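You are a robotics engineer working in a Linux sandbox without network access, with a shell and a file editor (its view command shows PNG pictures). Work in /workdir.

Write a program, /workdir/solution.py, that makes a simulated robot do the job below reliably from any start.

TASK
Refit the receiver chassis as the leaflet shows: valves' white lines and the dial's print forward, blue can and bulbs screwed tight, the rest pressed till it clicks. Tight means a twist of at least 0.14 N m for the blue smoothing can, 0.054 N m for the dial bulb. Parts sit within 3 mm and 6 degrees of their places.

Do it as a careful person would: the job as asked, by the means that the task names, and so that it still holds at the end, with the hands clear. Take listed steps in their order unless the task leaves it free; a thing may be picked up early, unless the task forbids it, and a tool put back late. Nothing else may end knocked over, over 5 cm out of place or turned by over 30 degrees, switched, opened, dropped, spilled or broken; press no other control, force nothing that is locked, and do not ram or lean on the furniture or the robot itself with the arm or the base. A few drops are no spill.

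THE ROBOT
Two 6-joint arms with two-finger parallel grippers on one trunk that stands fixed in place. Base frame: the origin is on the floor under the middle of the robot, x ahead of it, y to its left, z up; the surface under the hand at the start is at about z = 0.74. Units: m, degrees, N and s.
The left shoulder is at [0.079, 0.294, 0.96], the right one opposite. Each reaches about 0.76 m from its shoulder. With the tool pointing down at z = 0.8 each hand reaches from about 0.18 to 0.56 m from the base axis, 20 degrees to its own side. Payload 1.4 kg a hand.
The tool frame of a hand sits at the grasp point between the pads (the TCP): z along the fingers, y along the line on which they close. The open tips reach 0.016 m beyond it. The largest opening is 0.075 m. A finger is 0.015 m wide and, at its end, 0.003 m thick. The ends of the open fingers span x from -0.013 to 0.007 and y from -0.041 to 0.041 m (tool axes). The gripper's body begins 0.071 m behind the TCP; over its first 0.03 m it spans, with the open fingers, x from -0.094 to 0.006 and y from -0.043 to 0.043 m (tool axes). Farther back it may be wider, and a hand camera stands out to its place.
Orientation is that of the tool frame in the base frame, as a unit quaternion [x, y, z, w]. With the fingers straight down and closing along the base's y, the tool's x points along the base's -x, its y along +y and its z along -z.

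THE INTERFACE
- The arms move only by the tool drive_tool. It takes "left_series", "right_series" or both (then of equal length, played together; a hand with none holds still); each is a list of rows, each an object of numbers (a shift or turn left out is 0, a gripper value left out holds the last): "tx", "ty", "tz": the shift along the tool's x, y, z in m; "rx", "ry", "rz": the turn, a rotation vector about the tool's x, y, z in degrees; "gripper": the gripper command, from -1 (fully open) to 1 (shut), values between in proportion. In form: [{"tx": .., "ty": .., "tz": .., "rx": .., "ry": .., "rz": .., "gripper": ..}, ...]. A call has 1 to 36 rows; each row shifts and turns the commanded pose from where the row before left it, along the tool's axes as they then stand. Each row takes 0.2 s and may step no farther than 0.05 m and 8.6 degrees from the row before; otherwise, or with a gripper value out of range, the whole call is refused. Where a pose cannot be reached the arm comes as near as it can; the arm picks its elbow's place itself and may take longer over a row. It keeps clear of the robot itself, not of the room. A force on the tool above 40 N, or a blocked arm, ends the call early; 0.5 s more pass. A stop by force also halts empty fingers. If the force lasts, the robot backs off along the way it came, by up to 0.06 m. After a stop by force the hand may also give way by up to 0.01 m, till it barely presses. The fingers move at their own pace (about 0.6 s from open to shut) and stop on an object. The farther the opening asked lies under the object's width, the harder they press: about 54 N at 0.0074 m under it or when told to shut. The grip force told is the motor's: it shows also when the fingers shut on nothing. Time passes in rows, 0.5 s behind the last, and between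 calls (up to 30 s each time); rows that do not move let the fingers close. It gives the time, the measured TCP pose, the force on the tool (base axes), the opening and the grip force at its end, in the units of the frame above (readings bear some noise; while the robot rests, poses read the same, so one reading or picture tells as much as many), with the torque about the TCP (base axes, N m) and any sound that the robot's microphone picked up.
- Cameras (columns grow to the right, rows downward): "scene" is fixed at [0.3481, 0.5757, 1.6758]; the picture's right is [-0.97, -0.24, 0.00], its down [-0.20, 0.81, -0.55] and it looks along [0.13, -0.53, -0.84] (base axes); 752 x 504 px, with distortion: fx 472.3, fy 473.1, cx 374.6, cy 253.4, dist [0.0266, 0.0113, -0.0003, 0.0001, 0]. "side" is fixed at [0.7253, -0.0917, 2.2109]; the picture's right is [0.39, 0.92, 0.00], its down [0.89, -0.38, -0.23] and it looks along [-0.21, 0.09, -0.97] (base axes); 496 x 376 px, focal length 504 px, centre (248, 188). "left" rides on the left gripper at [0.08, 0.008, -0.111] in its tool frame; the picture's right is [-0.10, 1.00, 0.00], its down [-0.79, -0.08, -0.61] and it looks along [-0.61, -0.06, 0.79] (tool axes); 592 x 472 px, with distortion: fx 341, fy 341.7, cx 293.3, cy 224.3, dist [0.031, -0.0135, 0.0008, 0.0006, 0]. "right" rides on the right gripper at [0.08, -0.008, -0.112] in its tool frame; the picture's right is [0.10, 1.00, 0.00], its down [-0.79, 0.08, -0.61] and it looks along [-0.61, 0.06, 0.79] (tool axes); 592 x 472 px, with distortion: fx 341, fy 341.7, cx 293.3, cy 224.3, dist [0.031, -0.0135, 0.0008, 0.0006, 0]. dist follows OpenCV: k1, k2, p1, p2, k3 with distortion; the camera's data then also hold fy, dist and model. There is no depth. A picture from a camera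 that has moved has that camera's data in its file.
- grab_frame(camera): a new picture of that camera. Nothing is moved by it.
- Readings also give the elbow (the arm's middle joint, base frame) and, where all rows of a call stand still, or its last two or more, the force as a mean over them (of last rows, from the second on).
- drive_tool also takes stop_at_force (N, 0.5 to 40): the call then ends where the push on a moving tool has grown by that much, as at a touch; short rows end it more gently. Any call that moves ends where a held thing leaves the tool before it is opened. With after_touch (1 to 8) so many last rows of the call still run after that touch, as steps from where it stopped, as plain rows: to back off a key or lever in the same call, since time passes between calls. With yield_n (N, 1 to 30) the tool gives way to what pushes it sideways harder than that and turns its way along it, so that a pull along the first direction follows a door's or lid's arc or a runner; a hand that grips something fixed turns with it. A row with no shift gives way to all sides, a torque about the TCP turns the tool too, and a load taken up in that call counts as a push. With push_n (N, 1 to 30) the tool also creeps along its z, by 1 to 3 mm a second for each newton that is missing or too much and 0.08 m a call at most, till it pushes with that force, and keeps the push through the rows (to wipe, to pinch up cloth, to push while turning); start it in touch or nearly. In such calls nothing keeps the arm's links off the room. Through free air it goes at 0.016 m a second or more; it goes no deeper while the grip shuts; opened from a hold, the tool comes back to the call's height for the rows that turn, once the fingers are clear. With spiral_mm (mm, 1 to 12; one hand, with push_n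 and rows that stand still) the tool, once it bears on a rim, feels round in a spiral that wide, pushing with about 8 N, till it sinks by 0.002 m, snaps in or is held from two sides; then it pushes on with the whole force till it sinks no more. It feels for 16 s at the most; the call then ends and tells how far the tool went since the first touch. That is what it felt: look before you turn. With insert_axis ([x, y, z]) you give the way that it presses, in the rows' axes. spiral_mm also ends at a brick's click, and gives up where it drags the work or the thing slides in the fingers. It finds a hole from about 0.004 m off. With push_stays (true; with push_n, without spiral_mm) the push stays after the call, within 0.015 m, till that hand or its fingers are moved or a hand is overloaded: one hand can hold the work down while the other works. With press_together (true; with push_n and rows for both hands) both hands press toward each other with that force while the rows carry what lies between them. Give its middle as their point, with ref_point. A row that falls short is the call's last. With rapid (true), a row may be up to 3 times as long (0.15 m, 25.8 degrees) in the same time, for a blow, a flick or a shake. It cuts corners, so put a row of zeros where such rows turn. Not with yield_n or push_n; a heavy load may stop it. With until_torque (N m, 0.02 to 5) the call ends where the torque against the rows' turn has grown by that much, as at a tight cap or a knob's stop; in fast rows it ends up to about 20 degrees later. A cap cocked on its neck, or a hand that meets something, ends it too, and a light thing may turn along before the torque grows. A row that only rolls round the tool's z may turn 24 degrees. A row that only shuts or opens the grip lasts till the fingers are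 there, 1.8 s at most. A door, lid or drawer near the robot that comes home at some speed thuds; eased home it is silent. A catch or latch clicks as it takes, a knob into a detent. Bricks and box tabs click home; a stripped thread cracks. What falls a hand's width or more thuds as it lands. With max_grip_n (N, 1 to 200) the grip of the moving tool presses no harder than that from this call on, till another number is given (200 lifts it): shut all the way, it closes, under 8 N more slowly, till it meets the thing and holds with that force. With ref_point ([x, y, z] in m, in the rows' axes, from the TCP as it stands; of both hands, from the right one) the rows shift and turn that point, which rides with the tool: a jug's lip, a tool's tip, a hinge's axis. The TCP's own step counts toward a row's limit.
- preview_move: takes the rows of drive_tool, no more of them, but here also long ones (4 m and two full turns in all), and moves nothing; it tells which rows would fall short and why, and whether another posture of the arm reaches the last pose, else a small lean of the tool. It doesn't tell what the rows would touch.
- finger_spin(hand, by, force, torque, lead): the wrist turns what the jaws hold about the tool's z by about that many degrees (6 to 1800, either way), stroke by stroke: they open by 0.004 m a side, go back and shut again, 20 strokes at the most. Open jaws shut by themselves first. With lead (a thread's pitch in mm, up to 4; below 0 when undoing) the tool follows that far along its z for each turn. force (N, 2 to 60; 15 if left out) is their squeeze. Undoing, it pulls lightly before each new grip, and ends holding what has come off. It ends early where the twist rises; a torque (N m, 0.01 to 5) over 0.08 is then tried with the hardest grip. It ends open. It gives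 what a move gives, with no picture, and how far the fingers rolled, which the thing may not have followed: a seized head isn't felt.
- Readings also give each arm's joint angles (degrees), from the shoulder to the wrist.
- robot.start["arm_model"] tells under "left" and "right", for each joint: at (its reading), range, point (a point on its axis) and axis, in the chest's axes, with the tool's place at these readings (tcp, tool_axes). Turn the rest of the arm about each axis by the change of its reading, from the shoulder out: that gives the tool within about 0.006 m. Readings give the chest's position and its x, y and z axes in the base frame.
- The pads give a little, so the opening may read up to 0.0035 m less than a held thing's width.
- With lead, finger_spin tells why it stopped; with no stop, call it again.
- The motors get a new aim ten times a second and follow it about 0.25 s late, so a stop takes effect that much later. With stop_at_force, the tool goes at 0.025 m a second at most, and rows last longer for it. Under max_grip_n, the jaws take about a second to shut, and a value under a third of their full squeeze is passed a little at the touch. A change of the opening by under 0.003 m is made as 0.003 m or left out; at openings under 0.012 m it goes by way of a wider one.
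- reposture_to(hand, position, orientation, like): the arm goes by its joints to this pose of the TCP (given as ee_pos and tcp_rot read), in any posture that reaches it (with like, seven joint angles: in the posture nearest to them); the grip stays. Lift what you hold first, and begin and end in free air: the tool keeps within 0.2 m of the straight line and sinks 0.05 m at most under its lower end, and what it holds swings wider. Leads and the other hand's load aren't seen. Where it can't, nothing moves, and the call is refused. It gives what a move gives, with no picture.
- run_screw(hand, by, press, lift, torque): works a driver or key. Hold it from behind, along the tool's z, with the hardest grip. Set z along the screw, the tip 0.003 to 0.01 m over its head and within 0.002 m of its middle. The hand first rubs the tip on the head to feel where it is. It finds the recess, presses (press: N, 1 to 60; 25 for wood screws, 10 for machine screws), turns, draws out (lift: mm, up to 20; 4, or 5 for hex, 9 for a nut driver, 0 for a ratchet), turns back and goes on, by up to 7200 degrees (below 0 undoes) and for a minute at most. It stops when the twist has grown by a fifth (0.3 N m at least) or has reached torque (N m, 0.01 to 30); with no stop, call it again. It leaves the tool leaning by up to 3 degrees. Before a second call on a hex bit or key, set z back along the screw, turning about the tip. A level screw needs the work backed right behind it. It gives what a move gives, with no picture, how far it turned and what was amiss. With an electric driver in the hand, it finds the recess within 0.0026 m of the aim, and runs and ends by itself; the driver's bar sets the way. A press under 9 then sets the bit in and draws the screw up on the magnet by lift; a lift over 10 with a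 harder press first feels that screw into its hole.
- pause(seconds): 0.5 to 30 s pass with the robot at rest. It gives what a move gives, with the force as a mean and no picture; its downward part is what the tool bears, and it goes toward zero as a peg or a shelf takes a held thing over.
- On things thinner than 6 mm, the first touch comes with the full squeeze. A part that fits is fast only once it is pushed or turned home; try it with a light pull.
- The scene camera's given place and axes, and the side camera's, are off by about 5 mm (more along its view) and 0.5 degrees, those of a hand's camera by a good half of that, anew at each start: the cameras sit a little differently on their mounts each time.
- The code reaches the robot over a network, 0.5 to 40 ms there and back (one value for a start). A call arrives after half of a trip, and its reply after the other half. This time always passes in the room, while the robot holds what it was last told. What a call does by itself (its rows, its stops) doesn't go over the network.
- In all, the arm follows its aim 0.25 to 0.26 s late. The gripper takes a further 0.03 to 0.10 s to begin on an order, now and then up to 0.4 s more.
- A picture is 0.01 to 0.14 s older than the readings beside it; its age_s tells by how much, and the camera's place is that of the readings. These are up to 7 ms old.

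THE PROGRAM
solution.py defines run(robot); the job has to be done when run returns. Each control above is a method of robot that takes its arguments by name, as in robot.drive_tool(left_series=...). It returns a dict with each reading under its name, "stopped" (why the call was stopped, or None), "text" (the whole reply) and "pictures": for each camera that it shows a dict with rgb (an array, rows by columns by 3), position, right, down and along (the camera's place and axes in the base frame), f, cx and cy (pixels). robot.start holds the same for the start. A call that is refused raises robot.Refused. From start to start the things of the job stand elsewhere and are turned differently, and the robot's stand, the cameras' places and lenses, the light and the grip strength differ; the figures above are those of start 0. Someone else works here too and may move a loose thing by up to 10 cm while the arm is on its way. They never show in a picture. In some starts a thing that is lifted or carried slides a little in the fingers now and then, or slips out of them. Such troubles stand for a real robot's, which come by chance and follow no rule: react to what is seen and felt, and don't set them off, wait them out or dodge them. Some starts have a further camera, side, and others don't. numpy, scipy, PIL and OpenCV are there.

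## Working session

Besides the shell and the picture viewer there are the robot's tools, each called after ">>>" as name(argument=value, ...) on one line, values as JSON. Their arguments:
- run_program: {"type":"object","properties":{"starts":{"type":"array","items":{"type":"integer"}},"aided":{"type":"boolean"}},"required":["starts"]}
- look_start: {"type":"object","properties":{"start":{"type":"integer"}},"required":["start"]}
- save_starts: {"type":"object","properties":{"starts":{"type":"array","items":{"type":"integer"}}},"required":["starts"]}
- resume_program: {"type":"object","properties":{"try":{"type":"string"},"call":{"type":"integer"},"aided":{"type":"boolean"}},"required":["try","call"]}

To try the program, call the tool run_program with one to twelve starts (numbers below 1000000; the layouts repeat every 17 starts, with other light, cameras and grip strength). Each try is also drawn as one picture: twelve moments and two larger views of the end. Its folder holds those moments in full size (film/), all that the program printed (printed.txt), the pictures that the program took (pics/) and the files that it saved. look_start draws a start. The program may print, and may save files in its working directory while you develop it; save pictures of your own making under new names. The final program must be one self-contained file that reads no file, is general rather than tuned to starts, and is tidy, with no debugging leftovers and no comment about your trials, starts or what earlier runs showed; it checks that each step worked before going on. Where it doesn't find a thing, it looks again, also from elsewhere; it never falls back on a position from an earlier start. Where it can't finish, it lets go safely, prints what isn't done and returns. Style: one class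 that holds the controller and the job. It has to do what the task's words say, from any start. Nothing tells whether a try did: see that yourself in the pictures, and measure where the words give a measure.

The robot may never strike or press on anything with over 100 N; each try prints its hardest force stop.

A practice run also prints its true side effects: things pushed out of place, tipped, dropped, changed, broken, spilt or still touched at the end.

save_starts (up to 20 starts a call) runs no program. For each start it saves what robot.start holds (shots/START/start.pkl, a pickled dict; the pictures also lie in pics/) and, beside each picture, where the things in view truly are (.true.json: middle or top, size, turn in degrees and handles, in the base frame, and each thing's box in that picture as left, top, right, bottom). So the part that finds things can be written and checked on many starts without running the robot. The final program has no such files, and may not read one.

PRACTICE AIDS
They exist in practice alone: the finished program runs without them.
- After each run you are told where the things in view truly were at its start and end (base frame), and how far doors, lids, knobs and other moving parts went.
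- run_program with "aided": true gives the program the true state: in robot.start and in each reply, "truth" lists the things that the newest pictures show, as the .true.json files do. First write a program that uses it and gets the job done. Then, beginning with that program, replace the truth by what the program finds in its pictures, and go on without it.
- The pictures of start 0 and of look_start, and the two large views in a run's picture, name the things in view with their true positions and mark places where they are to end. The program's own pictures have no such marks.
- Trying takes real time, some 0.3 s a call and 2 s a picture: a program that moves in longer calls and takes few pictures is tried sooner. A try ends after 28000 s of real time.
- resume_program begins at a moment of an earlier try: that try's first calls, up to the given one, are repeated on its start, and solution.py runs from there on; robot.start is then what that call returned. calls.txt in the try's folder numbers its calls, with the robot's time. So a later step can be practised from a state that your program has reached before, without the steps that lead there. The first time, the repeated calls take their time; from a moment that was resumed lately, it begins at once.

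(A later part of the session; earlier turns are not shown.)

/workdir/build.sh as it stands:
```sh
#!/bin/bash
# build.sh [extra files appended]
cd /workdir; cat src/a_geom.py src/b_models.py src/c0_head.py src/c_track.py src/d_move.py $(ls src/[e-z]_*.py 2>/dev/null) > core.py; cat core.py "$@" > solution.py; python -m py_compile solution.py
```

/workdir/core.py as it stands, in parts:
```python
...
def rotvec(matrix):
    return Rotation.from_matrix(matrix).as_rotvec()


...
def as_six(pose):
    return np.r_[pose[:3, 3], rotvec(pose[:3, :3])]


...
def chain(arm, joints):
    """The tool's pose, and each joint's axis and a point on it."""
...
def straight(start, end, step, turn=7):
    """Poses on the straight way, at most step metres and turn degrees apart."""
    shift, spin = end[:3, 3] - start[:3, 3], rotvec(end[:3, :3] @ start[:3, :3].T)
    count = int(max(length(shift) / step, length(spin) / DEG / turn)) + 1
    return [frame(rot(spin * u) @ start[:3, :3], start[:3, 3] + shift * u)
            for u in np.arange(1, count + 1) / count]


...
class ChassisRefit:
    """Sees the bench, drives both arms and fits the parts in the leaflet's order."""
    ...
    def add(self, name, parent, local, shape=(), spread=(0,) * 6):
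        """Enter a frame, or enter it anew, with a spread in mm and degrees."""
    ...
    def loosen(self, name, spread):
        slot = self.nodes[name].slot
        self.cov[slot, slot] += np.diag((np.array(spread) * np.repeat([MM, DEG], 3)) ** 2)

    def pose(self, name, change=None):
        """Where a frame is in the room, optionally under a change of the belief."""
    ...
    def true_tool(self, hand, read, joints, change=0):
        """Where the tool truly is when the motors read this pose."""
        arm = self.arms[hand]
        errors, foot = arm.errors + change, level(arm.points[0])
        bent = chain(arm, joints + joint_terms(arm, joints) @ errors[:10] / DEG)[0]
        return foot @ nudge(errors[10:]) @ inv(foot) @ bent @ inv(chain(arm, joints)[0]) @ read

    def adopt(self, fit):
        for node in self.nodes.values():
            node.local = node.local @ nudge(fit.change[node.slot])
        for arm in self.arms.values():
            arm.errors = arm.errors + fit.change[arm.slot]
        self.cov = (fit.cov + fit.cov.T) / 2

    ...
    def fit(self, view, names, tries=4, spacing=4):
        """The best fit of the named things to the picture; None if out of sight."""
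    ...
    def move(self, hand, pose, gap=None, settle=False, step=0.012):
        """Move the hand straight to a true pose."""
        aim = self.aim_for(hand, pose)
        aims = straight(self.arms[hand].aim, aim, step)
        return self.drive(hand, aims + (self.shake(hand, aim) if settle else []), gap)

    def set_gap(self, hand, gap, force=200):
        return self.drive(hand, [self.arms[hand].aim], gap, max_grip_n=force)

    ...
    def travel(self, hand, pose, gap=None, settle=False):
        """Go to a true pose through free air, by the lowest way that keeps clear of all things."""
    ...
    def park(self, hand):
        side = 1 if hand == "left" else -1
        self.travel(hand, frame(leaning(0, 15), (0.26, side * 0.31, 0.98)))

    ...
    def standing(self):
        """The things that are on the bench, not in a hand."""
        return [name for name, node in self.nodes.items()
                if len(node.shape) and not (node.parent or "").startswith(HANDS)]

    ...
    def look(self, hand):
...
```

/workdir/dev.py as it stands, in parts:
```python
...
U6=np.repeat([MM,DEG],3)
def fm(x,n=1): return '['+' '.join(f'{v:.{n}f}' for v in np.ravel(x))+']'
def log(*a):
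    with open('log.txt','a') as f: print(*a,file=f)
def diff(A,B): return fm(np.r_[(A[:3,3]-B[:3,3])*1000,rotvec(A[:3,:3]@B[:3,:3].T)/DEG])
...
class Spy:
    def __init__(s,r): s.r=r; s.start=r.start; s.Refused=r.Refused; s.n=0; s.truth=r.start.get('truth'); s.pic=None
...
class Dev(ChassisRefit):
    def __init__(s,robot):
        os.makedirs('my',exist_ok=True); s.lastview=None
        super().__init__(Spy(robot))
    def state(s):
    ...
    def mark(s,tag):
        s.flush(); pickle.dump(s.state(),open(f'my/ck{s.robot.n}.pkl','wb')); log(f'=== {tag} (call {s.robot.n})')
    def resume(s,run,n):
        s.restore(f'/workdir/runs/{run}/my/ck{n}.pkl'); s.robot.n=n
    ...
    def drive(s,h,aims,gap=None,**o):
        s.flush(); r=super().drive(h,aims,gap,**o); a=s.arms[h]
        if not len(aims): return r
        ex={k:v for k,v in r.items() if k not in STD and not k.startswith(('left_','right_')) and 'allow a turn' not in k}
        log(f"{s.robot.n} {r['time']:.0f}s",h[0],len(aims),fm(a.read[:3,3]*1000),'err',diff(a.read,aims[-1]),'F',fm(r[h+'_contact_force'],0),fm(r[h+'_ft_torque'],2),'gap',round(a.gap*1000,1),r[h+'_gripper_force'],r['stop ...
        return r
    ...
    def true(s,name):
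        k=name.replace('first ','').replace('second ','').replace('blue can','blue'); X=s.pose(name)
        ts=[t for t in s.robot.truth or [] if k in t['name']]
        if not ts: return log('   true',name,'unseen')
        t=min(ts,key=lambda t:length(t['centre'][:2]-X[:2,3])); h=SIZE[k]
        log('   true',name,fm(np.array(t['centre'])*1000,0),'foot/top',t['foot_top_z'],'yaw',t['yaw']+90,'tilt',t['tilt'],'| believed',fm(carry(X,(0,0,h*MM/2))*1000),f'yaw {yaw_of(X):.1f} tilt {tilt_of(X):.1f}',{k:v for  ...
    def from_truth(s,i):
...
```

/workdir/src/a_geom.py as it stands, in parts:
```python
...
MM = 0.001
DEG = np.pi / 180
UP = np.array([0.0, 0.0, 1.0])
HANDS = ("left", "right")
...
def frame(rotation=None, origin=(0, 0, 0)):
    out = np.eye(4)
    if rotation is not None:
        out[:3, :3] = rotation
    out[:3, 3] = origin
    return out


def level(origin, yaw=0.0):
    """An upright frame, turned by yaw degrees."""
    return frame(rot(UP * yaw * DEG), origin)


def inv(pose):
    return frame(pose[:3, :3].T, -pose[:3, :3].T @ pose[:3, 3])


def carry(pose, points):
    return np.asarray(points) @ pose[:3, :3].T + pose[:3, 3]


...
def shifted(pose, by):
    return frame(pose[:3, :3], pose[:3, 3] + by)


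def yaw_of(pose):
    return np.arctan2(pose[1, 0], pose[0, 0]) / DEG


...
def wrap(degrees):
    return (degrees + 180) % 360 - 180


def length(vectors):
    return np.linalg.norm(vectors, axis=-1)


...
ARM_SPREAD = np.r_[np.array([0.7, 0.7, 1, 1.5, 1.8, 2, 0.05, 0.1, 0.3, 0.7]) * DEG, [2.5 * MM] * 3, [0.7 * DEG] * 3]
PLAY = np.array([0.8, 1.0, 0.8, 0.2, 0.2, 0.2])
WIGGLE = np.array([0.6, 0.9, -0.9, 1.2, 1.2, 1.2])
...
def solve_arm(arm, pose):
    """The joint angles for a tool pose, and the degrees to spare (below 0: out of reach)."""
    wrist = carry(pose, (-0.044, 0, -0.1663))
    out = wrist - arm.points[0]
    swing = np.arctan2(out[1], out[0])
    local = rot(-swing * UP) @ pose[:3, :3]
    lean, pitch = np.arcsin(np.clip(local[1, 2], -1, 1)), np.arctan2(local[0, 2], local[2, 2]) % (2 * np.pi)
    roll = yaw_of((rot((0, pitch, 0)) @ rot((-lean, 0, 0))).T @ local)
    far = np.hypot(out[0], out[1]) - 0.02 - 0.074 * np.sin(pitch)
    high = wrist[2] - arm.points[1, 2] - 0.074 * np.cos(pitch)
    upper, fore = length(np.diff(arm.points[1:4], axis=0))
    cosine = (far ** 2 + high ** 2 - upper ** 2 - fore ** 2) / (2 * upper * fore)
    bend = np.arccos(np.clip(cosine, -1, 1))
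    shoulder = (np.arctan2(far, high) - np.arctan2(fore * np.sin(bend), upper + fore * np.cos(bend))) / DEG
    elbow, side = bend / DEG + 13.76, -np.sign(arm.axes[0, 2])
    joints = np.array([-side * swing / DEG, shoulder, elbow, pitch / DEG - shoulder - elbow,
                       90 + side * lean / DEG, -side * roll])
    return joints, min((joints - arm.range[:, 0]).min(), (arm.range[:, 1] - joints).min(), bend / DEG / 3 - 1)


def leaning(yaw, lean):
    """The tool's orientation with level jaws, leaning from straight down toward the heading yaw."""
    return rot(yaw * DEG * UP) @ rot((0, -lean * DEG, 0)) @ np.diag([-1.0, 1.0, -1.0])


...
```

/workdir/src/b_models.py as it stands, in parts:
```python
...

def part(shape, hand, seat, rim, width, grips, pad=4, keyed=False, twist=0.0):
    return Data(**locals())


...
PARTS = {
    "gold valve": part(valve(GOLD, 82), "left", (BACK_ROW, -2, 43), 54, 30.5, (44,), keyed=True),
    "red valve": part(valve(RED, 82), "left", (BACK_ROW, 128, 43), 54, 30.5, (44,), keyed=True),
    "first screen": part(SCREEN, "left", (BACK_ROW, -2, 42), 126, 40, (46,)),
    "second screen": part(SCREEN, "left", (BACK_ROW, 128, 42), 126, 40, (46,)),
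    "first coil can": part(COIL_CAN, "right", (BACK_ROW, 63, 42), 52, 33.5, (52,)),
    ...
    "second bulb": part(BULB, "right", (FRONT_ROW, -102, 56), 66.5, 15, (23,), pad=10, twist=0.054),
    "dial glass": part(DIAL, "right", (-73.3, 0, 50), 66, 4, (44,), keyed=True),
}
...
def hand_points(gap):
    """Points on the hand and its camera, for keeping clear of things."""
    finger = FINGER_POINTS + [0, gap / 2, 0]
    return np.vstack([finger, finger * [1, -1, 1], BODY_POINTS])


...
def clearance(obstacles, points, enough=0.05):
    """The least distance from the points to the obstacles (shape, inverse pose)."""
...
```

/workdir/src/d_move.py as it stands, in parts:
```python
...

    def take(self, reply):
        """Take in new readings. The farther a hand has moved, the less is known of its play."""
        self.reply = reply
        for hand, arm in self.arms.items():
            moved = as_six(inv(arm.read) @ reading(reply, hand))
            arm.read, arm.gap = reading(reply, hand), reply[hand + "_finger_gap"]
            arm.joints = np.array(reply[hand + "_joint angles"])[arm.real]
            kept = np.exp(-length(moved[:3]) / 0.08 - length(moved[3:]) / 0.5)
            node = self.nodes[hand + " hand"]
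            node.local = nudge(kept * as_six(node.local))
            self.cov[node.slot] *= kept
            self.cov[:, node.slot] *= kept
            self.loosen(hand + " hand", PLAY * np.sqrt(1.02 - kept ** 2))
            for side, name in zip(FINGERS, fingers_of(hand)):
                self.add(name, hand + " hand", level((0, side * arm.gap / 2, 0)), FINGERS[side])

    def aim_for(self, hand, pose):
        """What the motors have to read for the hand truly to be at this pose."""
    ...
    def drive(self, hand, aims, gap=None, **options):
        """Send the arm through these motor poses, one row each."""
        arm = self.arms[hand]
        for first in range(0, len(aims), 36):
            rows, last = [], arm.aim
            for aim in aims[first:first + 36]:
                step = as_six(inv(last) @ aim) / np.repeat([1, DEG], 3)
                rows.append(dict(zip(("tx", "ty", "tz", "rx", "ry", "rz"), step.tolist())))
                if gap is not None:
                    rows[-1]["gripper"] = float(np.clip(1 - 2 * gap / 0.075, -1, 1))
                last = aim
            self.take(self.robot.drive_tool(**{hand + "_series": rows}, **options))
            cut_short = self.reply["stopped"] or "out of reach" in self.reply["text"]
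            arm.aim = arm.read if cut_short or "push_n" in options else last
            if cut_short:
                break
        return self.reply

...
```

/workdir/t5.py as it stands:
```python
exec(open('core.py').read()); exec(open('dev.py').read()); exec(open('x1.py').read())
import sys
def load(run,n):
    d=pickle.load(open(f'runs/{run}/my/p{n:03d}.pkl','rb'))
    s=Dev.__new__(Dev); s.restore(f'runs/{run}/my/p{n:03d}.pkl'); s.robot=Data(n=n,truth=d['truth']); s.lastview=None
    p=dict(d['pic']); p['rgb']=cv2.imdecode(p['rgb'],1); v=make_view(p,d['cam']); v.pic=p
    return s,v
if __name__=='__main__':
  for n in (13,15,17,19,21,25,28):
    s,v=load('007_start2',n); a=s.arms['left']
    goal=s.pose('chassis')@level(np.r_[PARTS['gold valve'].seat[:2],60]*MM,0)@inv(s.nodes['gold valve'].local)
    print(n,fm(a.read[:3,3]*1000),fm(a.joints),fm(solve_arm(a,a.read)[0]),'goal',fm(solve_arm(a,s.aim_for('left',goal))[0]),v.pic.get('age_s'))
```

View /workdir/v/m1.png

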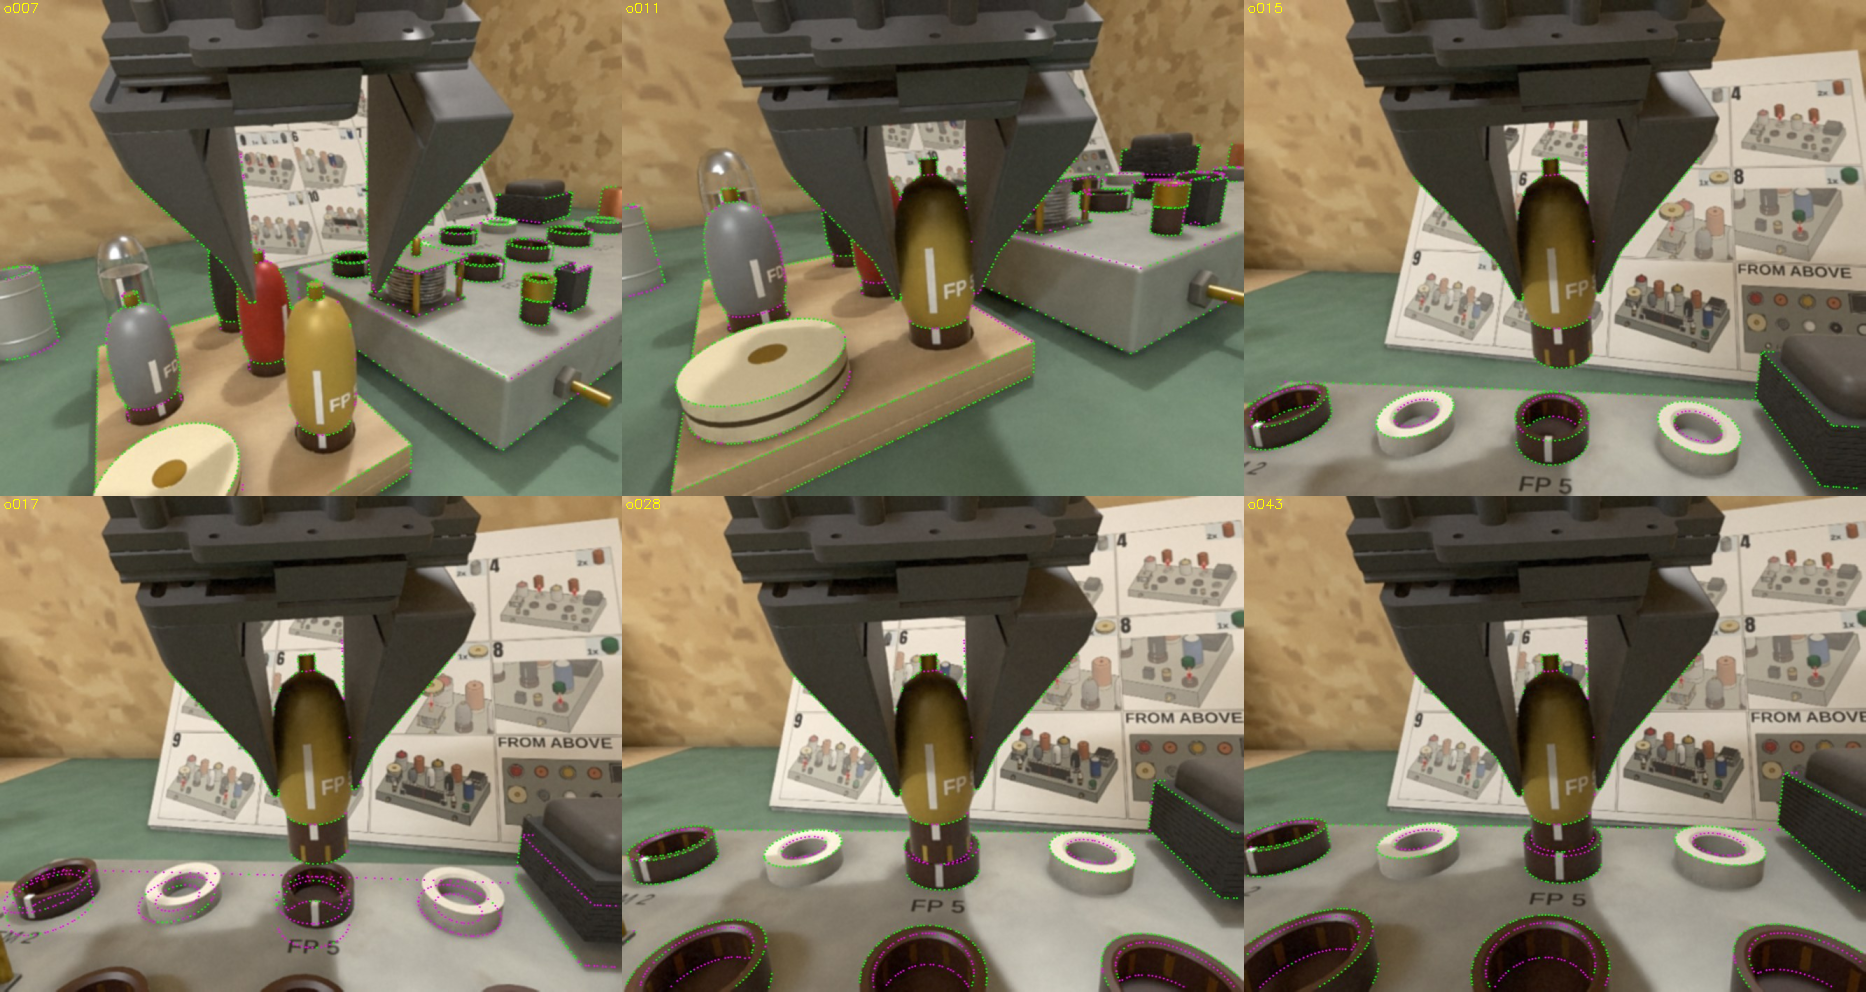

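```bash
cd /workdir && python - <<'EOF'
import re
p='src/a_geom.py'; s=open(p).read()
s=s.replace("""    return joints, min((joints - arm.range[:, 0]).min(), (arm.range[:, 1] - joints).min(), bend / DEG / 3 - 1)""",
"""    stretch = (upper + fore - np.hypot(far, high)) / MM
    return joints, min((joints - arm.range[:, 0]).min(), (arm.range[:, 1] - joints).min(), stretch / 2)""")
s=s.replace("PLAY = np.array([0.8, 1.0, 0.8, 0.2, 0.2, 0.2])","PLAY = np.array([2.2, 2.2, 2.2, 0.4, 0.4, 0.4])")
open(p,'w').write(s)
p='src/d_move.py'; s=open(p).read()
s=s.replace("kept = np.exp(-length(moved[:3]) / 0.08 - length(moved[3:]) / 0.5)","kept = np.exp(-length(moved[:3]) / 0.04 - length(moved[3:]) / 0.3)")
s=s.replace("np.sqrt(1.02 - kept ** 2)","np.sqrt(1.2 - kept ** 2)")
s=s.replace('''        for hand, arm in self.arms.items():
            moved''','''        for hand in hands:
            arm = self.arms[hand]
            moved''').replace("def take(self, reply):","def take(self, reply, hands=HANDS):").replace("rows}, **options))","rows}, **options), [hand])")
open(p,'w').write(s)
p='dev.py'; s=open(p).read()
s=s.replace("""        return r
    def picture""","""        with open('my/calls.pkl','ab') as f: pickle.dump(dict(n=s.robot.n,h=h,aim=aims[-1],read=a.read,joints=a.joints,F=r[h+'_contact_force'],M=r[h+'_ft_torque'],text=r['text']),f)
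        return r
    def picture""")
open(p,'w').write(s)
EOF
cat > src/e_plan.py <<'EOF'

    # ------------------------------------------------------------ choosing a grasp

    def seat(self, name, yaw=0.0, height=None):
        """Where a part belongs, or that place at another height over the chassis' foot (mm)."""
        x, y, z = PARTS[name].seat
        return self.pose("chassis") @ level(np.array([x, y, z if height is None else height]) * MM, yaw)

    def ease(self, hand, pose, rise, points, obstacles):
        """How well the hand can work from this pose up: 1 with reach and room to spare, below 0 not."""
        arm = self.arms[hand]
        if solve_arm(arm, pose)[1] < -10:
            return -2
        aim = self.aim_for(hand, pose)
        reach = min(solve_arm(arm, shifted(aim, UP * up))[1] for up in (0, rise)) / 7
        return reach if reach < 0 else min(reach, clearance(obstacles, carry(pose, points), 0.009) / 0.009)

    def plan(self, name):
        """The most upright hold on a part that suits both where it stands and where it goes."""
        spec, hand = PARTS[name], PARTS[name].hand
        points, obstacles = hand_points((spec.width + 14) * MM), self.obstacles(but=[name])
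        source, goal = self.pose(name), self.seat(name)
        turns = np.arange(-180, 180, 7.5)
        best = None
        for lean, height in itertools.product(range(0, 70, 5), spec.grips):
            if best and best.worth > 1 - lean / 150:
                break
            holds = [hold_on(spec, lean, turn, height) for turn in turns]
            worth = []
            for place, rise in ((source, 0.03), (goal, (spec.rim - spec.seat[2] + 10) * MM)):
                out = place[:3, 3] - self.arms[hand].points[0]
                aside = np.abs(wrap(turns + yaw_of(place) - np.arctan2(out[1], out[0]) / DEG))
                worth.append(np.array([self.ease(hand, place @ hold, rise, points, obstacles) if off < 115 else -2
                                       for hold, off in zip(holds, aside)]) - aside / 900)
            take, put = (np.minimum(*worth).argmax(),) * 2 if spec.keyed else np.argmax(worth, 1)
            total = min(worth[0][take], worth[1][put]) - lean / 150
            if best is None or total > best.worth:
                best = Data(worth=total, hold=holds[take], yaw=turns[put] - turns[take], lean=lean, turn=turns[put])
        return best
EOF
cat >> src/b_models.py <<'EOF'


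def hold_on(spec, lean, turn, height):
    """The tool's pose against a part that it holds at this height (mm)."""
    return frame(leaning(turn, lean), UP * height * MM) @ level((4 * MM, 0, -spec.pad * MM))
EOF
./build.sh; cat > t7.py <<'EOF'
from t5 import *
os.chdir('/tmp')
for i in map(int,sys.argv[1:]):
    st=pickle.load(open(f'/workdir/shots/{i}/start.pkl','rb'))
    s=Dev(Data(start=st,Refused=Exception)); s.from_truth(i)
    for n in PARTS:
        t=time.time(); p=s.plan(n); print(i,n,f'ease {p.worth+p.lean/150:.2f} lean {p.lean} turn {p.turn} yaw {p.yaw} {time.time()-t:.1f}s')
        s.add(n,'chassis',inv(s.pose('chassis'))@s.seat(n),PARTS[n].shape)
EOF
python t7.py 2 8
```

```text
2 gold valve ease 0.94 lean 35 turn -30.0 yaw 0.0 0.9s
2 red valve ease 0.99 lean 25 turn -30.0 yaw 0.0 0.7s
2 first screen ease 1.00 lean 45 turn -30.0 yaw -22.5 0.2s
2 second screen ease 1.00 lean 30 turn -22.5 yaw -37.5 0.7s
2 first coil can ease 0.97 lean 50 turn 7.5 yaw 0.0 1.0s
2 second coil can ease 1.00 lean 30 turn 22.5 yaw 22.5 0.6s
2 black valve ease 1.00 lean 35 turn -45.0 yaw 0.0 0.4s
2 glass valve ease 0.97 lean 25 turn -15.0 yaw 0.0 0.4s
2 grey valve ease 0.95 lean 15 turn -60.0 yaw 0.0 0.7s
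2 blue can ease 1.00 lean 15 turn 15.0 yaw 15.0 0.6s
2 tuning drum ease 0.34 lean 5 turn -120.0 yaw -120.0 2.0s
2 voltage plug ease 0.31 lean 0 turn -52.5 yaw -60.0 2.2s
2 first bulb ease 0.63 lean 25 turn 45.0 yaw 30.0 1.7s
2 second bulb ease 0.75 lean 0 turn 37.5 yaw 37.5 1.3s
2 dial glass ease 0.99 lean 10 turn 45.0 yaw 0.0 0.5s
8 gold valve ease 0.97 lean 60 turn 0.0 yaw 0.0 1.1s
8 red valve ease 0.99 lean 45 turn -22.5 yaw 0.0 0.8s
8 first screen ease 0.78 lean 60 turn -7.5 yaw -15.0 1.2s
8 second screen ease 0.97 lean 50 turn -15.0 yaw -7.5 0.2s
8 first coil can ease 0.31 lean 65 turn 22.5 yaw 52.5 0.9s
8 second coil can ease 1.00 lean 50 turn 22.5 yaw 22.5 0.8s
8 black valve ease 0.98 lean 50 turn -30.0 yaw 0.0 0.5s
8 glass valve ease 0.97 lean 40 turn -15.0 yaw 0.0 0.4s
8 grey valve ease 0.99 lean 35 turn -15.0 yaw 0.0 0.7s
8 blue can ease 1.00 lean 30 turn 22.5 yaw 22.5 0.7s
8 tuning drum ease 0.17 lean 30 turn -15.0 yaw -15.0 1.4s
8 voltage plug ease 0.31 lean 0 turn -82.5 yaw -90.0 2.1s
8 first bulb ease 0.55 lean 40 turn 45.0 yaw 37.5 1.3s
8 second bulb ease 0.67 lean 15 turn 22.5 yaw 22.5 1.8s
8 dial glass ease 0.98 lean 30 turn 45.0 yaw 0.0 0.7s
```

```bash
cd /workdir && python - <<'EOF'
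p='src/e_plan.py'; s=open(p).read()
s=s.replace("turns = np.arange(-180, 180, 7.5)","turns = np.array(spec.turns)")
open(p,'w').write(s)
p='src/b_models.py'; s=open(p).read()
s=s.replace("twist=0.0):","twist=0.0, turns=np.arange(-180, 180, 7.5)):").replace("66, 4, (44,), keyed=True)","66, 4, (44,), keyed=True, turns=(-90, 90))")
open(p,'w').write(s)
EOF
cat > x1.py <<'EOF'
def xpick(s,n,force=200):
    p=PARTS[n]; h=p.hand; pl=s.plan(n); G=pl.hold; gap=(p.width+14)*MM; s.pl=pl
    log('PLAN',n,pl.lean,pl.turn,pl.yaw,round(pl.worth,2))
    s.travel(h,shifted(s.pose(n)@G,UP*.045),gap); s.look(h)
    s.move(h,s.pose(n)@G,settle=True); s.look(h); log('grasp err',diff(s.pose(h+' hand'),s.pose(n)@G))
    s.set_gap(h,0,force)
    s.add(n,h+' hand',inv(s.pose(h+' hand'))@s.pose(n),p.shape,(1,1,1,1.5,1.5,0)); s.arms[h].holds=n
    s.move(h,shifted(s.pose(h+' hand'),UP*.03),step=.006); s.look(h); s.true(n)
def xhover(s,n,up=5):
    p=PARTS[n]; h=p.hand
    goal=lambda:s.seat(n,s.pl.yaw,p.rim+up)
    s.travel(h,shifted(goal(),UP*.01)@inv(s.nodes[n].local),settle=True)
    for i in range(5):
        s.loosen(n,(.3,.3,.3,.3,.3,0)); s.look(h); log('hover err',diff(s.pose(n),goal())); s.true(n)
        if i and length((s.pose(n)-goal())[:2,3])<.0007 or i==4: break
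        s.move(h,goal()@inv(s.nodes[n].local),settle=True)
def seat_err(s,n): log('SEAT',n,fm(as_six(inv(s.seat(n,s.pl.yaw))@s.pose(n))/U6),'in hand',fm(as_six(s.nodes[n].local)/U6),'play',fm(as_six(s.nodes[PARTS[n].hand+' hand'].local)/U6))
def xlook(s,n):
    s.loosen(n,(1,1,1.5,1.5,1.5,0)); s.look(PARTS[n].hand); seat_err(s,n); s.true(n)
def xcal(s,h):
    k=1 if h=='left' else -1
    for x,y,z,yaw,lean in((.45,.2,.96,-15,10),(.48,.08,.92,-10,25)):
        s.travel(h,frame(leaning(k*yaw,lean),(x,k*y,z)),.075); s.look(h)
KJ=np.array([80,80,80,10,10,10.])
def loaded(a,aim,F,at,K=None,M=np.zeros(3)):
    q=solve_arm(a,aim)[0]; tool,ax,pt=chain(a,q)
    tau=np.cross(ax,at-pt)@F+ax@M
    return chain(a,q+tau/(KJ if K is None else K)/DEG)[0]@inv(tool)@aim
def jlog(s,h):
    a=s.arms[h]; r=s.reply; tool,ax,pt=chain(a,a.joints); J=np.hstack([np.cross(ax,tool[:3,3]-pt),ax])
    tau=J@np.r_[r[h+'_contact_force'],r[h+'_ft_torque']]; dq=(solve_arm(a,a.aim)[0]-solve_arm(a,a.read)[0])
    log('    dq',fm(dq,2),'tau',fm(tau,2),'K',fm(-tau/dq/DEG,0))
EOF
cat > x2.py <<'EOF'
def run(robot):
    s=Dev(robot); s.from_truth(2); s.park('right'); h='left'; xcal(s,h)
    n='gold valve'; xpick(s,n); xhover(s,n); s.mark('hover')
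    a=s.arms[h]
    for i in range(3):
        s.drive(h,straight(a.aim,shifted(a.aim,-UP*.005),.002)); xlook(s,n)
    s.mark('in'); base=a.aim
    for F in (3,6,9,12,15,18,22,26):
        s.drive(h,straight(a.aim,loaded(a,base,-UP*F,carry(base@s.nodes[n].local,(0,0,0))),.008,3)+[loaded(a,base,-UP*F,carry(base@s.nodes[n].local,(0,0,0)))]*3); jlog(s,h); xlook(s,n)
        if s.reply['stopped'] or 'click' in s.reply['text']: break
    log(s.reply['text'])
EOF
./build.sh dev.py x1.py x2.py
```

```text
(no output)
```

>>> run_program(starts=[2], aided=true)

```text
start 2: the program ran to its end; ended at 62 s after 44 calls; force stops 0; side effects: rc pentode is still touched; picture: runs/008_start2/film.png
truly, at the start (base frame, m): receiver chassis middle [0.528, -0.003, 0.784], turned -87.0 degrees; black dial glass middle [0.461, -0.401, 0.774], turned -154.0 degrees; red valve middle [0.543, 0.222, 0.787], turned -64.0 degrees; gold valve middle [0.479, 0.221, 0.787], turned -124.0 degrees; grey valve middle [0.541, 0.288, 0.783], turned -79.0 degrees; glass valve middle [0.605, 0.289, 0.792], turned -104.0 degrees; black valve middle [0.607, 0.223, 0.789], turned -49.0 degrees; cream tuning drum middle [0.477, 0.287, 0.758], turned -89.0 degrees; copper coil can middle [0.562, -0.226, 0.779], turned -91.0 degrees; silver valve screen middle [0.453, 0.362, 0.771], turned -93.0 degrees; copper coil can middle [0.561, -0.292, 0.779], turned -91.0 degrees; silver valve screen middle [0.703, 0.371, 0.771], turned -78.0 degrees; blue smoothing can middle [0.497, -0.291, 0.781], turned -91.0 degrees; green voltage plug middle [0.498, -0.225, 0.758], turned -91.0 degrees; dial bulb middle [0.434, -0.223, 0.761], turned -91.0 degrees; dial bulb middle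 [0.433, -0.289, 0.761], turned -91.0 degrees
truly, at the end (base frame, m): receiver chassis middle [0.528, -0.003, 0.784], turned -87.0 degrees; black dial glass middle [0.461, -0.401, 0.774], turned -154.0 degrees; red valve middle [0.542, 0.222, 0.787], turned -64.0 degrees; gold valve middle [0.595, -0.002, 0.823], turned -86.0 degrees; grey valve middle [0.541, 0.288, 0.783], turned -79.0 degrees; glass valve middle [0.605, 0.289, 0.792], turned -104.0 degrees; black valve middle [0.606, 0.223, 0.789], turned -49.0 degrees; cream tuning drum middle [0.477, 0.287, 0.758], turned -89.0 degrees; copper coil can middle [0.562, -0.226, 0.779], turned -91.0 degrees; silver valve screen middle [0.453, 0.362, 0.771], turned -93.0 degrees; copper coil can middle [0.561, -0.292, 0.779], turned -91.0 degrees; silver valve screen middle [0.703, 0.371, 0.771], turned -78.0 degrees; blue smoothing can middle [0.497, -0.291, 0.781], turned -91.0 degrees; green voltage plug middle [0.498, -0.225, 0.758], turned -91.0 degrees; dial bulb middle [0.434, -0.223, 0.761], turned -91.0 degrees; dial bulb middle [0.433, -0.289, 0.761], turned -91.0 degrees
```

```bash
cd /workdir && grep -v "^   fit.* 0\.[5-9]" runs/008_start2/log.txt | grep -v "^right_\|^chest" | cut -c1-220
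```

```text
1 2s r 8 [264.1 -310.8 983.6] err [0.4 -0.6 -0.5 -0.0 0.1 -0.2] F [1 1 1] [-0.01 0.02 -0.01] gap 74.9 0.1  
2 5s l 11 [452.4 198.4 966.4] err [-1.0 -0.7 0.3 -0.1 0.1 -0.0] F [-4 1 -2] [-0.01 -0.04 -0.04] gap 74.9 0.0  
4 8s l 4 [482.5 82.8 920.0] err [0.3 3.2 1.6 -0.2 0.1 -0.2] F [4 -1 1] [0.03 0.06 0.02] gap 74.9 0.2  
PLAN gold valve 40 -7.5 0.0 0.7
6 12s l 12 [479.8 224.9 836.3] err [0.4 0.4 1.7 0.3 -0.1 0.1] F [-2 -1 2] [0.02 0.04 0.07] gap 44.1 0.2  
8 16s l 11 [476.9 223.6 786.6] err [-1.1 -0.3 -0.7 -0.0 0.1 -0.1] F [1 0 -0] [0.03 -0.02 -0.01] gap 44.1 0.0  
grasp err [-2.1 1.8 -2.3 -0.0 0.2 0.0]
10 18s l 1 [476.9 223.5 786.6] err [-1.1 -0.4 -0.7 -0.0 0.2 -0.0] F [0 0 -1] [-0.01 0.00 -0.04] gap 29.4 54.9  
11 19s l 5 [474.2 224.9 812.1] err [-3.1 1.5 -4.8 0.0 0.7 0.1] F [-1 -1 -2] [0.02 -0.05 0.07] gap 29.4 55.3  
   true gold valve [475 222 812] foot/top [0.771, 0.853] yaw -34.0 tilt 1 | believed [476.8 221.0 812.8] yaw -33.8 tilt 1.2 
13 26s l 24 [587.8 -1.8 848.2] err [-1.6 0.7 -3.1 0.2 0.6 -0.2] F [1 -0 -0] [0.05 0.03 0.01] gap 29.4 54.7  
hover err [-3.1 1.1 4.3 0.4 0.2 -0.1]
   true gold valve [592 -1 844] foot/top [0.803, 0.885] yaw 3.0 tilt 0 | believed [593.6 -1.5 844.3] yaw 2.7 tilt 0.5 
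15 29s l 8 [588.0 -2.9 839.5] err [-2.1 -0.5 -3.5 0.1 0.7 -0.2] F [-5 2 -1] [0.01 0.04 -0.04] gap 29.4 55.7  
hover err [-2.4 1.4 -4.3 -0.1 0.6 -0.1]
   true gold valve [593 0 835] foot/top [0.794, 0.876] yaw 3.0 tilt 0 | believed [594.5 -0.8 835.7] yaw 2.6 tilt 0.7 
17 32s l 8 [588.2 -3.1 839.6] err [-0.9 0.5 -3.3 0.3 0.3 -0.2] F [-1 0 -0] [-0.01 -0.01 0.03] gap 29.4 55.3  
hover err [-2.5 0.4 -4.5 0.3 0.3 -0.1]
   true gold valve [592 -2 835] foot/top [0.794, 0.876] yaw 3.0 tilt 0 | believed [594.2 -2.0 835.5] yaw 2.7 tilt 0.4 
19 34s l 8 [587.9 -3.4 841.4] err [-1.9 -0.3 -1.8 0.1 0.5 -0.1] F [1 -0 -1] [0.05 0.03 -0.03] gap 29.4 55.1  
hover err [-3.1 -1.0 -3.0 0.0 0.5 -0.1]
   true gold valve [592 -3 837] foot/top [0.795, 0.878] yaw 3.0 tilt 0 | believed [593.8 -3.3 837.0] yaw 2.7 tilt 0.5 
21 37s l 8 [589.2 -2.6 841.1] err [-0.7 -0.1 -2.2 0.1 0.4 -0.2] F [1 -1 0] [0.01 0.06 0.01] gap 29.4 55.2  
hover err [-1.6 0.3 -3.1 0.0 0.4 -0.1]
   true gold valve [593 -1 836] foot/top [0.795, 0.877] yaw 3.0 tilt 0 | believed [595.3 -1.9 836.9] yaw 2.7 tilt 0.4 
=== hover (call 22)
23 38s l 3 [591.6 -3.6 839.1] err [1.7 -1.1 0.8 -0.3 -0.5 0.1] F [2 -1 -2] [-0.01 -0.06 0.00] gap 29.4 55.1  
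SEAT gold valve [2.0 -0.6 11.1 -0.4 -0.8 0.1] in hand [20.1 -0.1 37.6 -9.1 -139.5 3.4] play [0.8 0.8 0.5 -0.1 -0.3 0.0]
   true gold valve [596 -2 835] foot/top [0.793, 0.876] yaw 3.0 tilt 1 | believed [597.9 -2.4 835.1] yaw 2.9 tilt 0.9 
25 40s l 3 [590.5 -3.1 837.3] err [0.6 -0.6 4.0 -0.2 -0.2 -0.2] F [-1 1 1] [0.05 0.03 0.02] gap 29.4 55.1  
SEAT gold valve [0.7 -0.2 9.3 -0.3 -0.5 -0.0] in hand [20.1 -0.1 37.7 -9.1 -139.6 3.4] play [0.7 0.6 0.7 -0.1 -0.3 0.0]
   true gold valve [595 -2 833] foot/top [0.791, 0.874] yaw 3.0 tilt 1 | believed [596.9 -2.2 833.3] yaw 2.7 tilt 0.6 
27 42s l 3 [590.5 -3.3 835.8] err [0.6 -0.8 7.5 -0.2 -0.2 -0.2] F [-4 2 2] [-0.02 -0.02 -0.02] gap 29.4 55.4  
SEAT gold valve [0.9 -0.3 8.5 -0.4 -0.7 0.0] in hand [20.0 -0.1 37.7 -9.1 -139.7 3.3] play [0.5 0.5 0.3 -0.1 -0.2 0.0]
   true gold valve [595 -2 832] foot/top [0.791, 0.873] yaw 3.0 tilt 1 | believed [596.9 -2.2 832.5] yaw 2.8 tilt 0.8 
=== in (call 28)
29 44s l 7 [590.1 -3.4 834.3] err [13.0 -7.1 27.5 -1.9 -3.8 0.2] F [-2 0 5] [-0.01 0.00 -0.02] gap 29.4 55.1  
    dq [-0.06 1.66 1.34 1.26 -0.61 0.11] tau [0.60 -2.63 -1.32 -0.18 0.00 -0.01] K [601 91 57 8 0 4]
SEAT gold valve [0.9 -0.3 7.4 -0.3 -0.7 0.0] in hand [20.0 -0.2 37.8 -9.1 -139.8 3.3] play [-0.3 0.7 0.1 -0.1 -0.4 0.0]
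   true gold valve [595 -2 831] foot/top [0.79, 0.872] yaw 3.0 tilt 1 | believed [596.9 -2.3 831.4] yaw 2.8 tilt 0.8 
31 47s l 7 [589.2 -3.5 832.7] err [25.6 -14.0 46.4 -3.7 -7.4 0.3] F [-1 0 6] [-0.04 -0.03 -0.06] gap 29.4 55.1  
    dq [-0.07 3.06 1.55 3.64 -1.06 0.19] tau [0.03 -3.37 -1.94 -0.52 0.15 -0.04] K [26 63 71 8 8 13]
SEAT gold valve [0.9 -0.3 6.8 -0.5 -0.9 0.0] in hand [19.9 -0.2 37.8 -9.1 -139.9 3.2] play [-1.4 1.0 -0.2 -0.2 -0.5 -0.1]
   true gold valve [595 -2 830] foot/top [0.789, 0.872] yaw 3.0 tilt 1 | believed [596.8 -2.2 830.7] yaw 2.8 tilt 1.0 
33 50s l 7 [588.8 -3.4 829.8] err [39.5 -21.2 62.8 -5.4 -10.6 0.6] F [-1 1 10] [-0.01 -0.09 -0.03] gap 29.4 55.7  
    dq [-0.02 3.82 2.89 5.14 -1.47 0.12] tau [-0.30 -5.47 -3.08 -0.77 0.42 -0.08] K [-1065 82 61 9 16 38]
SEAT gold valve [0.9 -0.4 4.9 -0.5 -0.8 0.1] in hand [19.9 -0.3 37.9 -9.2 -140.0 3.2] play [-2.4 0.9 -0.4 -0.2 -0.7 -0.1]
   true gold valve [595 -2 828] foot/top [0.787, 0.87] yaw 4.0 tilt 1 | believed [596.9 -2.2 828.9] yaw 2.9 tilt 0.9 
35 52s l 7 [587.6 -3.2 827.9] err [53.3 -28.7 79.0 -7.0 -14.0 0.8] F [0 -0 13] [-0.02 -0.08 -0.06] gap 29.4 54.8  
    dq [-0.06 5.04 3.48 7.09 -2.08 0.18] tau [-0.01 -7.59 -4.68 -1.51 0.39 -0.06] K [-8 86 77 12 11 18]
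SEAT gold valve [1.0 -0.4 4.2 -0.5 -0.7 0.1] in hand [19.8 -0.3 37.9 -9.2 -140.0 3.2] play [-3.8 0.9 -0.7 -0.2 -0.9 -0.2]
   true gold valve [595 -2 828] foot/top [0.786, 0.869] yaw 4.0 tilt 1 | believed [596.9 -2.3 828.2] yaw 2.9 tilt 0.9 
37 55s l 7 [586.5 -2.6 826.2] err [67.7 -36.2 94.2 -8.7 -17.6 1.0] F [-1 1 15] [-0.06 -0.11 0.01] gap 29.4 55.1  
    dq [-0.06 6.55 3.49 9.52 -2.66 0.19] tau [-0.06 -8.69 -5.00 -1.34 0.51 -0.02] K [-61 76 82 8 11 5]
SEAT gold valve [1.0 -0.4 3.8 -0.6 -1.0 0.1] in hand [19.8 -0.2 37.9 -9.2 -140.1 3.2] play [-5.2 0.4 -0.5 -0.2 -1.2 -0.3]
   true gold valve [595 -2 827] foot/top [0.786, 0.869] yaw 4.0 tilt 1 | believed [596.8 -2.1 827.8] yaw 2.9 tilt 1.2 
39 57s l 6 [585.9 -2.6 825.2] err [83.2 -44.6 108.9 -10.3 -21.1 1.1] F [-1 1 18] [-0.05 -0.12 -0.01] gap 29.4 54.9  
    dq [-0.09 7.60 4.62 11.10 -3.30 0.14] tau [0.04 -10.36 -6.03 -1.66 0.58 -0.04] K [23 78 75 9 10 15]
SEAT gold valve [1.1 -0.4 3.4 -0.5 -0.9 0.2] in hand [19.7 -0.2 38.0 -9.2 -140.1 3.2] play [-6.1 0.5 -1.1 -0.1 -1.3 -0.4]
   true gold valve [595 -2 827] foot/top [0.786, 0.868] yaw 4.0 tilt 1 | believed [597.0 -2.2 827.4] yaw 2.9 tilt 1.0 
41 59s l 7 [584.8 -1.7 818.1] err [104.3 -55.4 120.6 -12.2 -25.4 1.4] F [2 -1 20] [0.08 -0.17 0.08] gap 29.4 55.1  {'heard': 'snap'}
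    dq [-0.03 8.44 6.04 13.46 -4.01 0.06] tau [-0.22 -12.12 -7.57 -2.48 0.83 -0.02] K [-420 82 72 11 12 15]
SEAT gold valve [1.7 -0.4 -0.6 -0.4 -0.4 0.3] in hand [19.6 -0.2 37.9 -9.2 -139.9 3.2] play [-8.6 -0.4 -1.5 -0.1 -1.6 -0.6]
   true gold valve [596 -2 823] foot/top [0.782, 0.864] yaw 4.0 tilt 0 | believed [597.8 -2.2 823.4] yaw 3.1 tilt 0.6 
43 62s l 7 [583.6 -1.2 816.9] err [125.8 -67.0 135.9 -14.4 -30.5 1.3] F [2 0 24] [0.13 -0.12 0.01] gap 29.4 55.5  
    dq [-0.07 10.63 5.82 16.99 -4.88 0.23] tau [-0.68 -14.19 -8.74 -2.74 1.06 -0.15] K [-570 76 86 9 12 37]
SEAT gold valve [1.5 -0.3 -0.6 -0.5 -0.6 0.3] in hand [19.7 -0.1 37.8 -9.1 -139.8 3.3] play [-9.7 -0.7 -2.0 -0.0 -1.8 -0.6]
   true gold valve [595 -2 823] foot/top [0.782, 0.864] yaw 4.0 tilt 1 | believed [597.6 -2.1 823.4] yaw 3.0 tilt 0.8 
time: 61.9
left_ee_pos: [0.5836, -0.0012, 0.8169]
left_tcp_rot: [0.061, 0.941, 0.002, 0.333]
left_contact_force: [1.7, 0.3, 24.0]
left_mean force: [2.63, -1.64, 23.84]
left_ft_torque: [0.13, -0.12, 0.01]
left_finger_gap: 0.0294
left_gripper_force: 55.5
left_joint angles: [33.5, 62.3, 0.0, 52.6, 30.2, 108.3, 20.2]
left_elbow: [0.272, 0.16, 1.083]
left joints allow a turn about the tool's z of: [140.0, -100.0]
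```

```bash
cd /workdir && cat > x2.py <<'EOF'
def run(robot):
    s=Dev(robot); s.resume('008_start2',22); h='left'; a=s.arms[h]
    base=shifted(a.aim,np.array([-.01,0,.03])); s.drive(h,straight(a.aim,base,.006))
    q0=solve_arm(a,base)[0]; rest=inv(chain(a,q0)[0])@base; rng=np.random.default_rng(0); q=q0
    for i in range(40):
        q1=q0+rng.uniform(-1,1,6)*[1,1.2,1.5,2,2,2]
        s.drive(h,[chain(a,q+(q1-q)*u)[0]@rest for u in (.33,.67,1)]); q=q1; s.look(h)
EOF
./build.sh dev.py x1.py x2.py
```

```text
(no output)
```

>>> resume_program(try="008_start2", call=22, aided=true)

```text
start 2: the program crashed; ended at 37 s after 0 calls; force stops 0; side effects: rc pentode is still touched; picture: runs/009_start2/film.png
truly, at the start (base frame, m): receiver chassis middle [0.528, -0.003, 0.784], turned -87.0 degrees; black dial glass middle [0.461, -0.401, 0.774], turned -154.0 degrees; red valve middle [0.543, 0.222, 0.787], turned -64.0 degrees; gold valve middle [0.479, 0.221, 0.787], turned -124.0 degrees; grey valve middle [0.541, 0.288, 0.783], turned -79.0 degrees; glass valve middle [0.605, 0.289, 0.792], turned -104.0 degrees; black valve middle [0.607, 0.223, 0.789], turned -49.0 degrees; cream tuning drum middle [0.477, 0.287, 0.758], turned -89.0 degrees; copper coil can middle [0.562, -0.226, 0.779], turned -91.0 degrees; silver valve screen middle [0.453, 0.362, 0.771], turned -93.0 degrees; copper coil can middle [0.561, -0.292, 0.779], turned -91.0 degrees; silver valve screen middle [0.703, 0.371, 0.771], turned -78.0 degrees; blue smoothing can middle [0.497, -0.291, 0.781], turned -91.0 degrees; green voltage plug middle [0.498, -0.225, 0.758], turned -91.0 degrees; dial bulb middle [0.434, -0.223, 0.761], turned -91.0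 degrees; dial bulb middle [0.433, -0.289, 0.761], turned -91.0 degrees
truly, at the end (base frame, m): receiver chassis middle [0.528, -0.003, 0.784], turned -87.0 degrees; black dial glass middle [0.461, -0.401, 0.774], turned -154.0 degrees; red valve middle [0.542, 0.222, 0.787], turned -64.0 degrees; gold valve middle [0.593, -0.001, 0.836], turned -87.0 degrees; grey valve middle [0.541, 0.288, 0.783], turned -79.0 degrees; glass valve middle [0.605, 0.289, 0.792], turned -104.0 degrees; black valve middle [0.606, 0.223, 0.789], turned -49.0 degrees; cream tuning drum middle [0.477, 0.287, 0.758], turned -89.0 degrees; copper coil can middle [0.562, -0.226, 0.779], turned -91.0 degrees; silver valve screen middle [0.453, 0.362, 0.771], turned -93.0 degrees; copper coil can middle [0.561, -0.292, 0.779], turned -91.0 degrees; silver valve screen middle [0.703, 0.371, 0.771], turned -78.0 degrees; blue smoothing can middle [0.497, -0.291, 0.781], turned -91.0 degrees; green voltage plug middle [0.498, -0.225, 0.758], turned -91.0 degrees; dial bulb middle [0.434, -0.223, 0.761], turned -91.0 degrees; dial bulb middle [0.433, -0.289, 0.761], turned -91.0 degrees
Traceback (most recent call last):
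  File "solution.py", line 1049, in run
    s=Dev(robot); s.resume('008_start2',22); h='left'; a=s.arms[h]
  File "solution.py", line 952, in __init__
    super().__init__(Spy(robot))
    ~~~~~~~~~~~~~~~~^^^^^^^^^^^^
  File "solution.py", line 583, in __init__
    arm.mount = inv(arm.read) @ make_view(start["pictures"][hand], hand).pose
                                          ~~~~~~~~~~~~~~~~~^^^^^^
KeyError: 'right'
```

```bash
cd /workdir && python - <<'EOF'
p='dev.py'; s=open(p).read()
s=s.replace("""    def __init__(s,robot):
        os.makedirs('my',exist_ok=True); s.lastview=None
        super().__init__(Spy(robot))""","""    def __init__(s,robot,run=None,n=0):
        os.makedirs('my',exist_ok=True); s.lastview=None
        if run: s.robot=Spy(robot); s.resume(run,n)
        else: super().__init__(Spy(robot))""")
open(p,'w').write(s)
EOF
sed -i "s/s=Dev(robot); s.resume('008_start2',22)/s=Dev(robot,'008_start2',22)/" x2.py; ./build.sh dev.py x1.py x2.py
```

```text
(no output)
```

>>> resume_program(try="008_start2", call=22, aided=true)

```text
start 2: the program ran to its end; ended at 108 s after 81 calls; force stops 0; side effects: rc pentode is still touched; picture: runs/010_start2/film.png
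truly, at the start (base frame, m): receiver chassis middle [0.528, -0.003, 0.784], turned -87.0 degrees; black dial glass middle [0.461, -0.401, 0.774], turned -154.0 degrees; red valve middle [0.543, 0.222, 0.787], turned -64.0 degrees; gold valve middle [0.479, 0.221, 0.787], turned -124.0 degrees; grey valve middle [0.541, 0.288, 0.783], turned -79.0 degrees; glass valve middle [0.605, 0.289, 0.792], turned -104.0 degrees; black valve middle [0.607, 0.223, 0.789], turned -49.0 degrees; cream tuning drum middle [0.477, 0.287, 0.758], turned -89.0 degrees; copper coil can middle [0.562, -0.226, 0.779], turned -91.0 degrees; silver valve screen middle [0.453, 0.362, 0.771], turned -93.0 degrees; copper coil can middle [0.561, -0.292, 0.779], turned -91.0 degrees; silver valve screen middle [0.703, 0.371, 0.771], turned -78.0 degrees; blue smoothing can middle [0.497, -0.291, 0.781], turned -91.0 degrees; green voltage plug middle [0.498, -0.225, 0.758], turned -91.0 degrees; dial bulb middle [0.434, -0.223, 0.761], turned -91.0 degrees; dial bulb middle [0.433, -0.289, 0.761], turned -91.0 degrees
truly, at the end (base frame, m): receiver chassis middle [0.528, -0.003, 0.784], turned -87.0 degrees; black dial glass middle [0.461, -0.401, 0.774], turned -154.0 degrees; red valve middle [0.542, 0.222, 0.787], turned -64.0 degrees; gold valve middle [0.584, 0.003, 0.87], turned -84.0 degrees; grey valve middle [0.541, 0.288, 0.783], turned -79.0 degrees; glass valve middle [0.605, 0.289, 0.792], turned -104.0 degrees; black valve middle [0.606, 0.223, 0.789], turned -49.0 degrees; cream tuning drum middle [0.477, 0.287, 0.758], turned -89.0 degrees; copper coil can middle [0.562, -0.226, 0.779], turned -91.0 degrees; silver valve screen middle [0.453, 0.362, 0.771], turned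 -93.0 degrees; copper coil can middle [0.561, -0.292, 0.779], turned -91.0 degrees; silver valve screen middle [0.703, 0.371, 0.771], turned -78.0 degrees; blue smoothing can middle [0.497, -0.291, 0.781], turned -91.0 degrees; green voltage plug middle [0.498, -0.225, 0.758], turned -91.0 degrees; dial bulb middle [0.434, -0.223, 0.761], turned -91.0 degrees; dial bulb middle [0.433, -0.289, 0.761], turned -91.0 degrees
```

```bash
cd /workdir && cat > t6.py <<'EOF'
from t5 import *
import glob
def calls(run):
    out=[]
    with open(f'runs/{run}/my/calls.pkl','rb') as f:
        while 1:
            try: out.append(pickle.load(f))
            except EOFError: return out
run='010_start2'; C=calls(run); R=[]
for c0,c in zip(C,C[1:]):
    s,v=load(run,c['n']+1); a=s.arms['left']
    if not R: s0=load(run,c['n']+1)[0]
    f=ChassisRefit.fit(s,v,s.standing()); s.adopt(f)
    true=s0.pose('chassis')@inv(s.pose('chassis'))@s.pose('left camera')@inv(s0.nodes['left flange'].local@s0.nodes['left camera'].local)
    pred=s0.true_tool('left',a.read,a.joints)
    q=solve_arm(a,a.read)[0]; qt=solve_arm(a,true@inv(pred)@a.read)[0]
    R.append((solve_arm(a,c['aim'])[0],q,qt,c['joints'],solve_arm(a,c['read'])[0],np.r_[(true-pred)[:3,3]*1000,rotvec(true[:3,:3]@pred[:3,:3].T)/DEG]))
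R=np.array(R); np.save('fr.npy',R)
W=300; im=np.full((2*W,6*W,3),255,np.uint8)
for j in range(6):
    dq=np.diff(R[:,1,j]); e=(R[:,0,j]-R[:,1,j])[1:]; b=(R[:,2,j]-R[:,1,j])[1:]; b-=b.mean()
    for k,y in enumerate((e,b)):
        for g in (-1,-.5,0,.5,1): cv2.line(im,(j*W,int(k*W+W/2-g*100)),(j*W+W-10,int(k*W+W/2-g*100)),(200,200,200))
        cv2.line(im,(j*W+W//2,0),(j*W+W//2,2*W),(200,200,200))
        for x_,y_ in zip(dq,y): cv2.circle(im,(int(j*W+W/2+x_*50),int(k*W+W/2-y_*100)),3,(0,0,200),-1)
cv2.imwrite('v/m1.png',im); print(R[:,5].std(0), (R[:,4]-R[:,1]).std(0))
EOF
python t6.py
```

```text
[0.58 1.07 0.42 0.04 0.06 0.11] [0.03 0.08 0.17 0.13 0.05 0.05]
```

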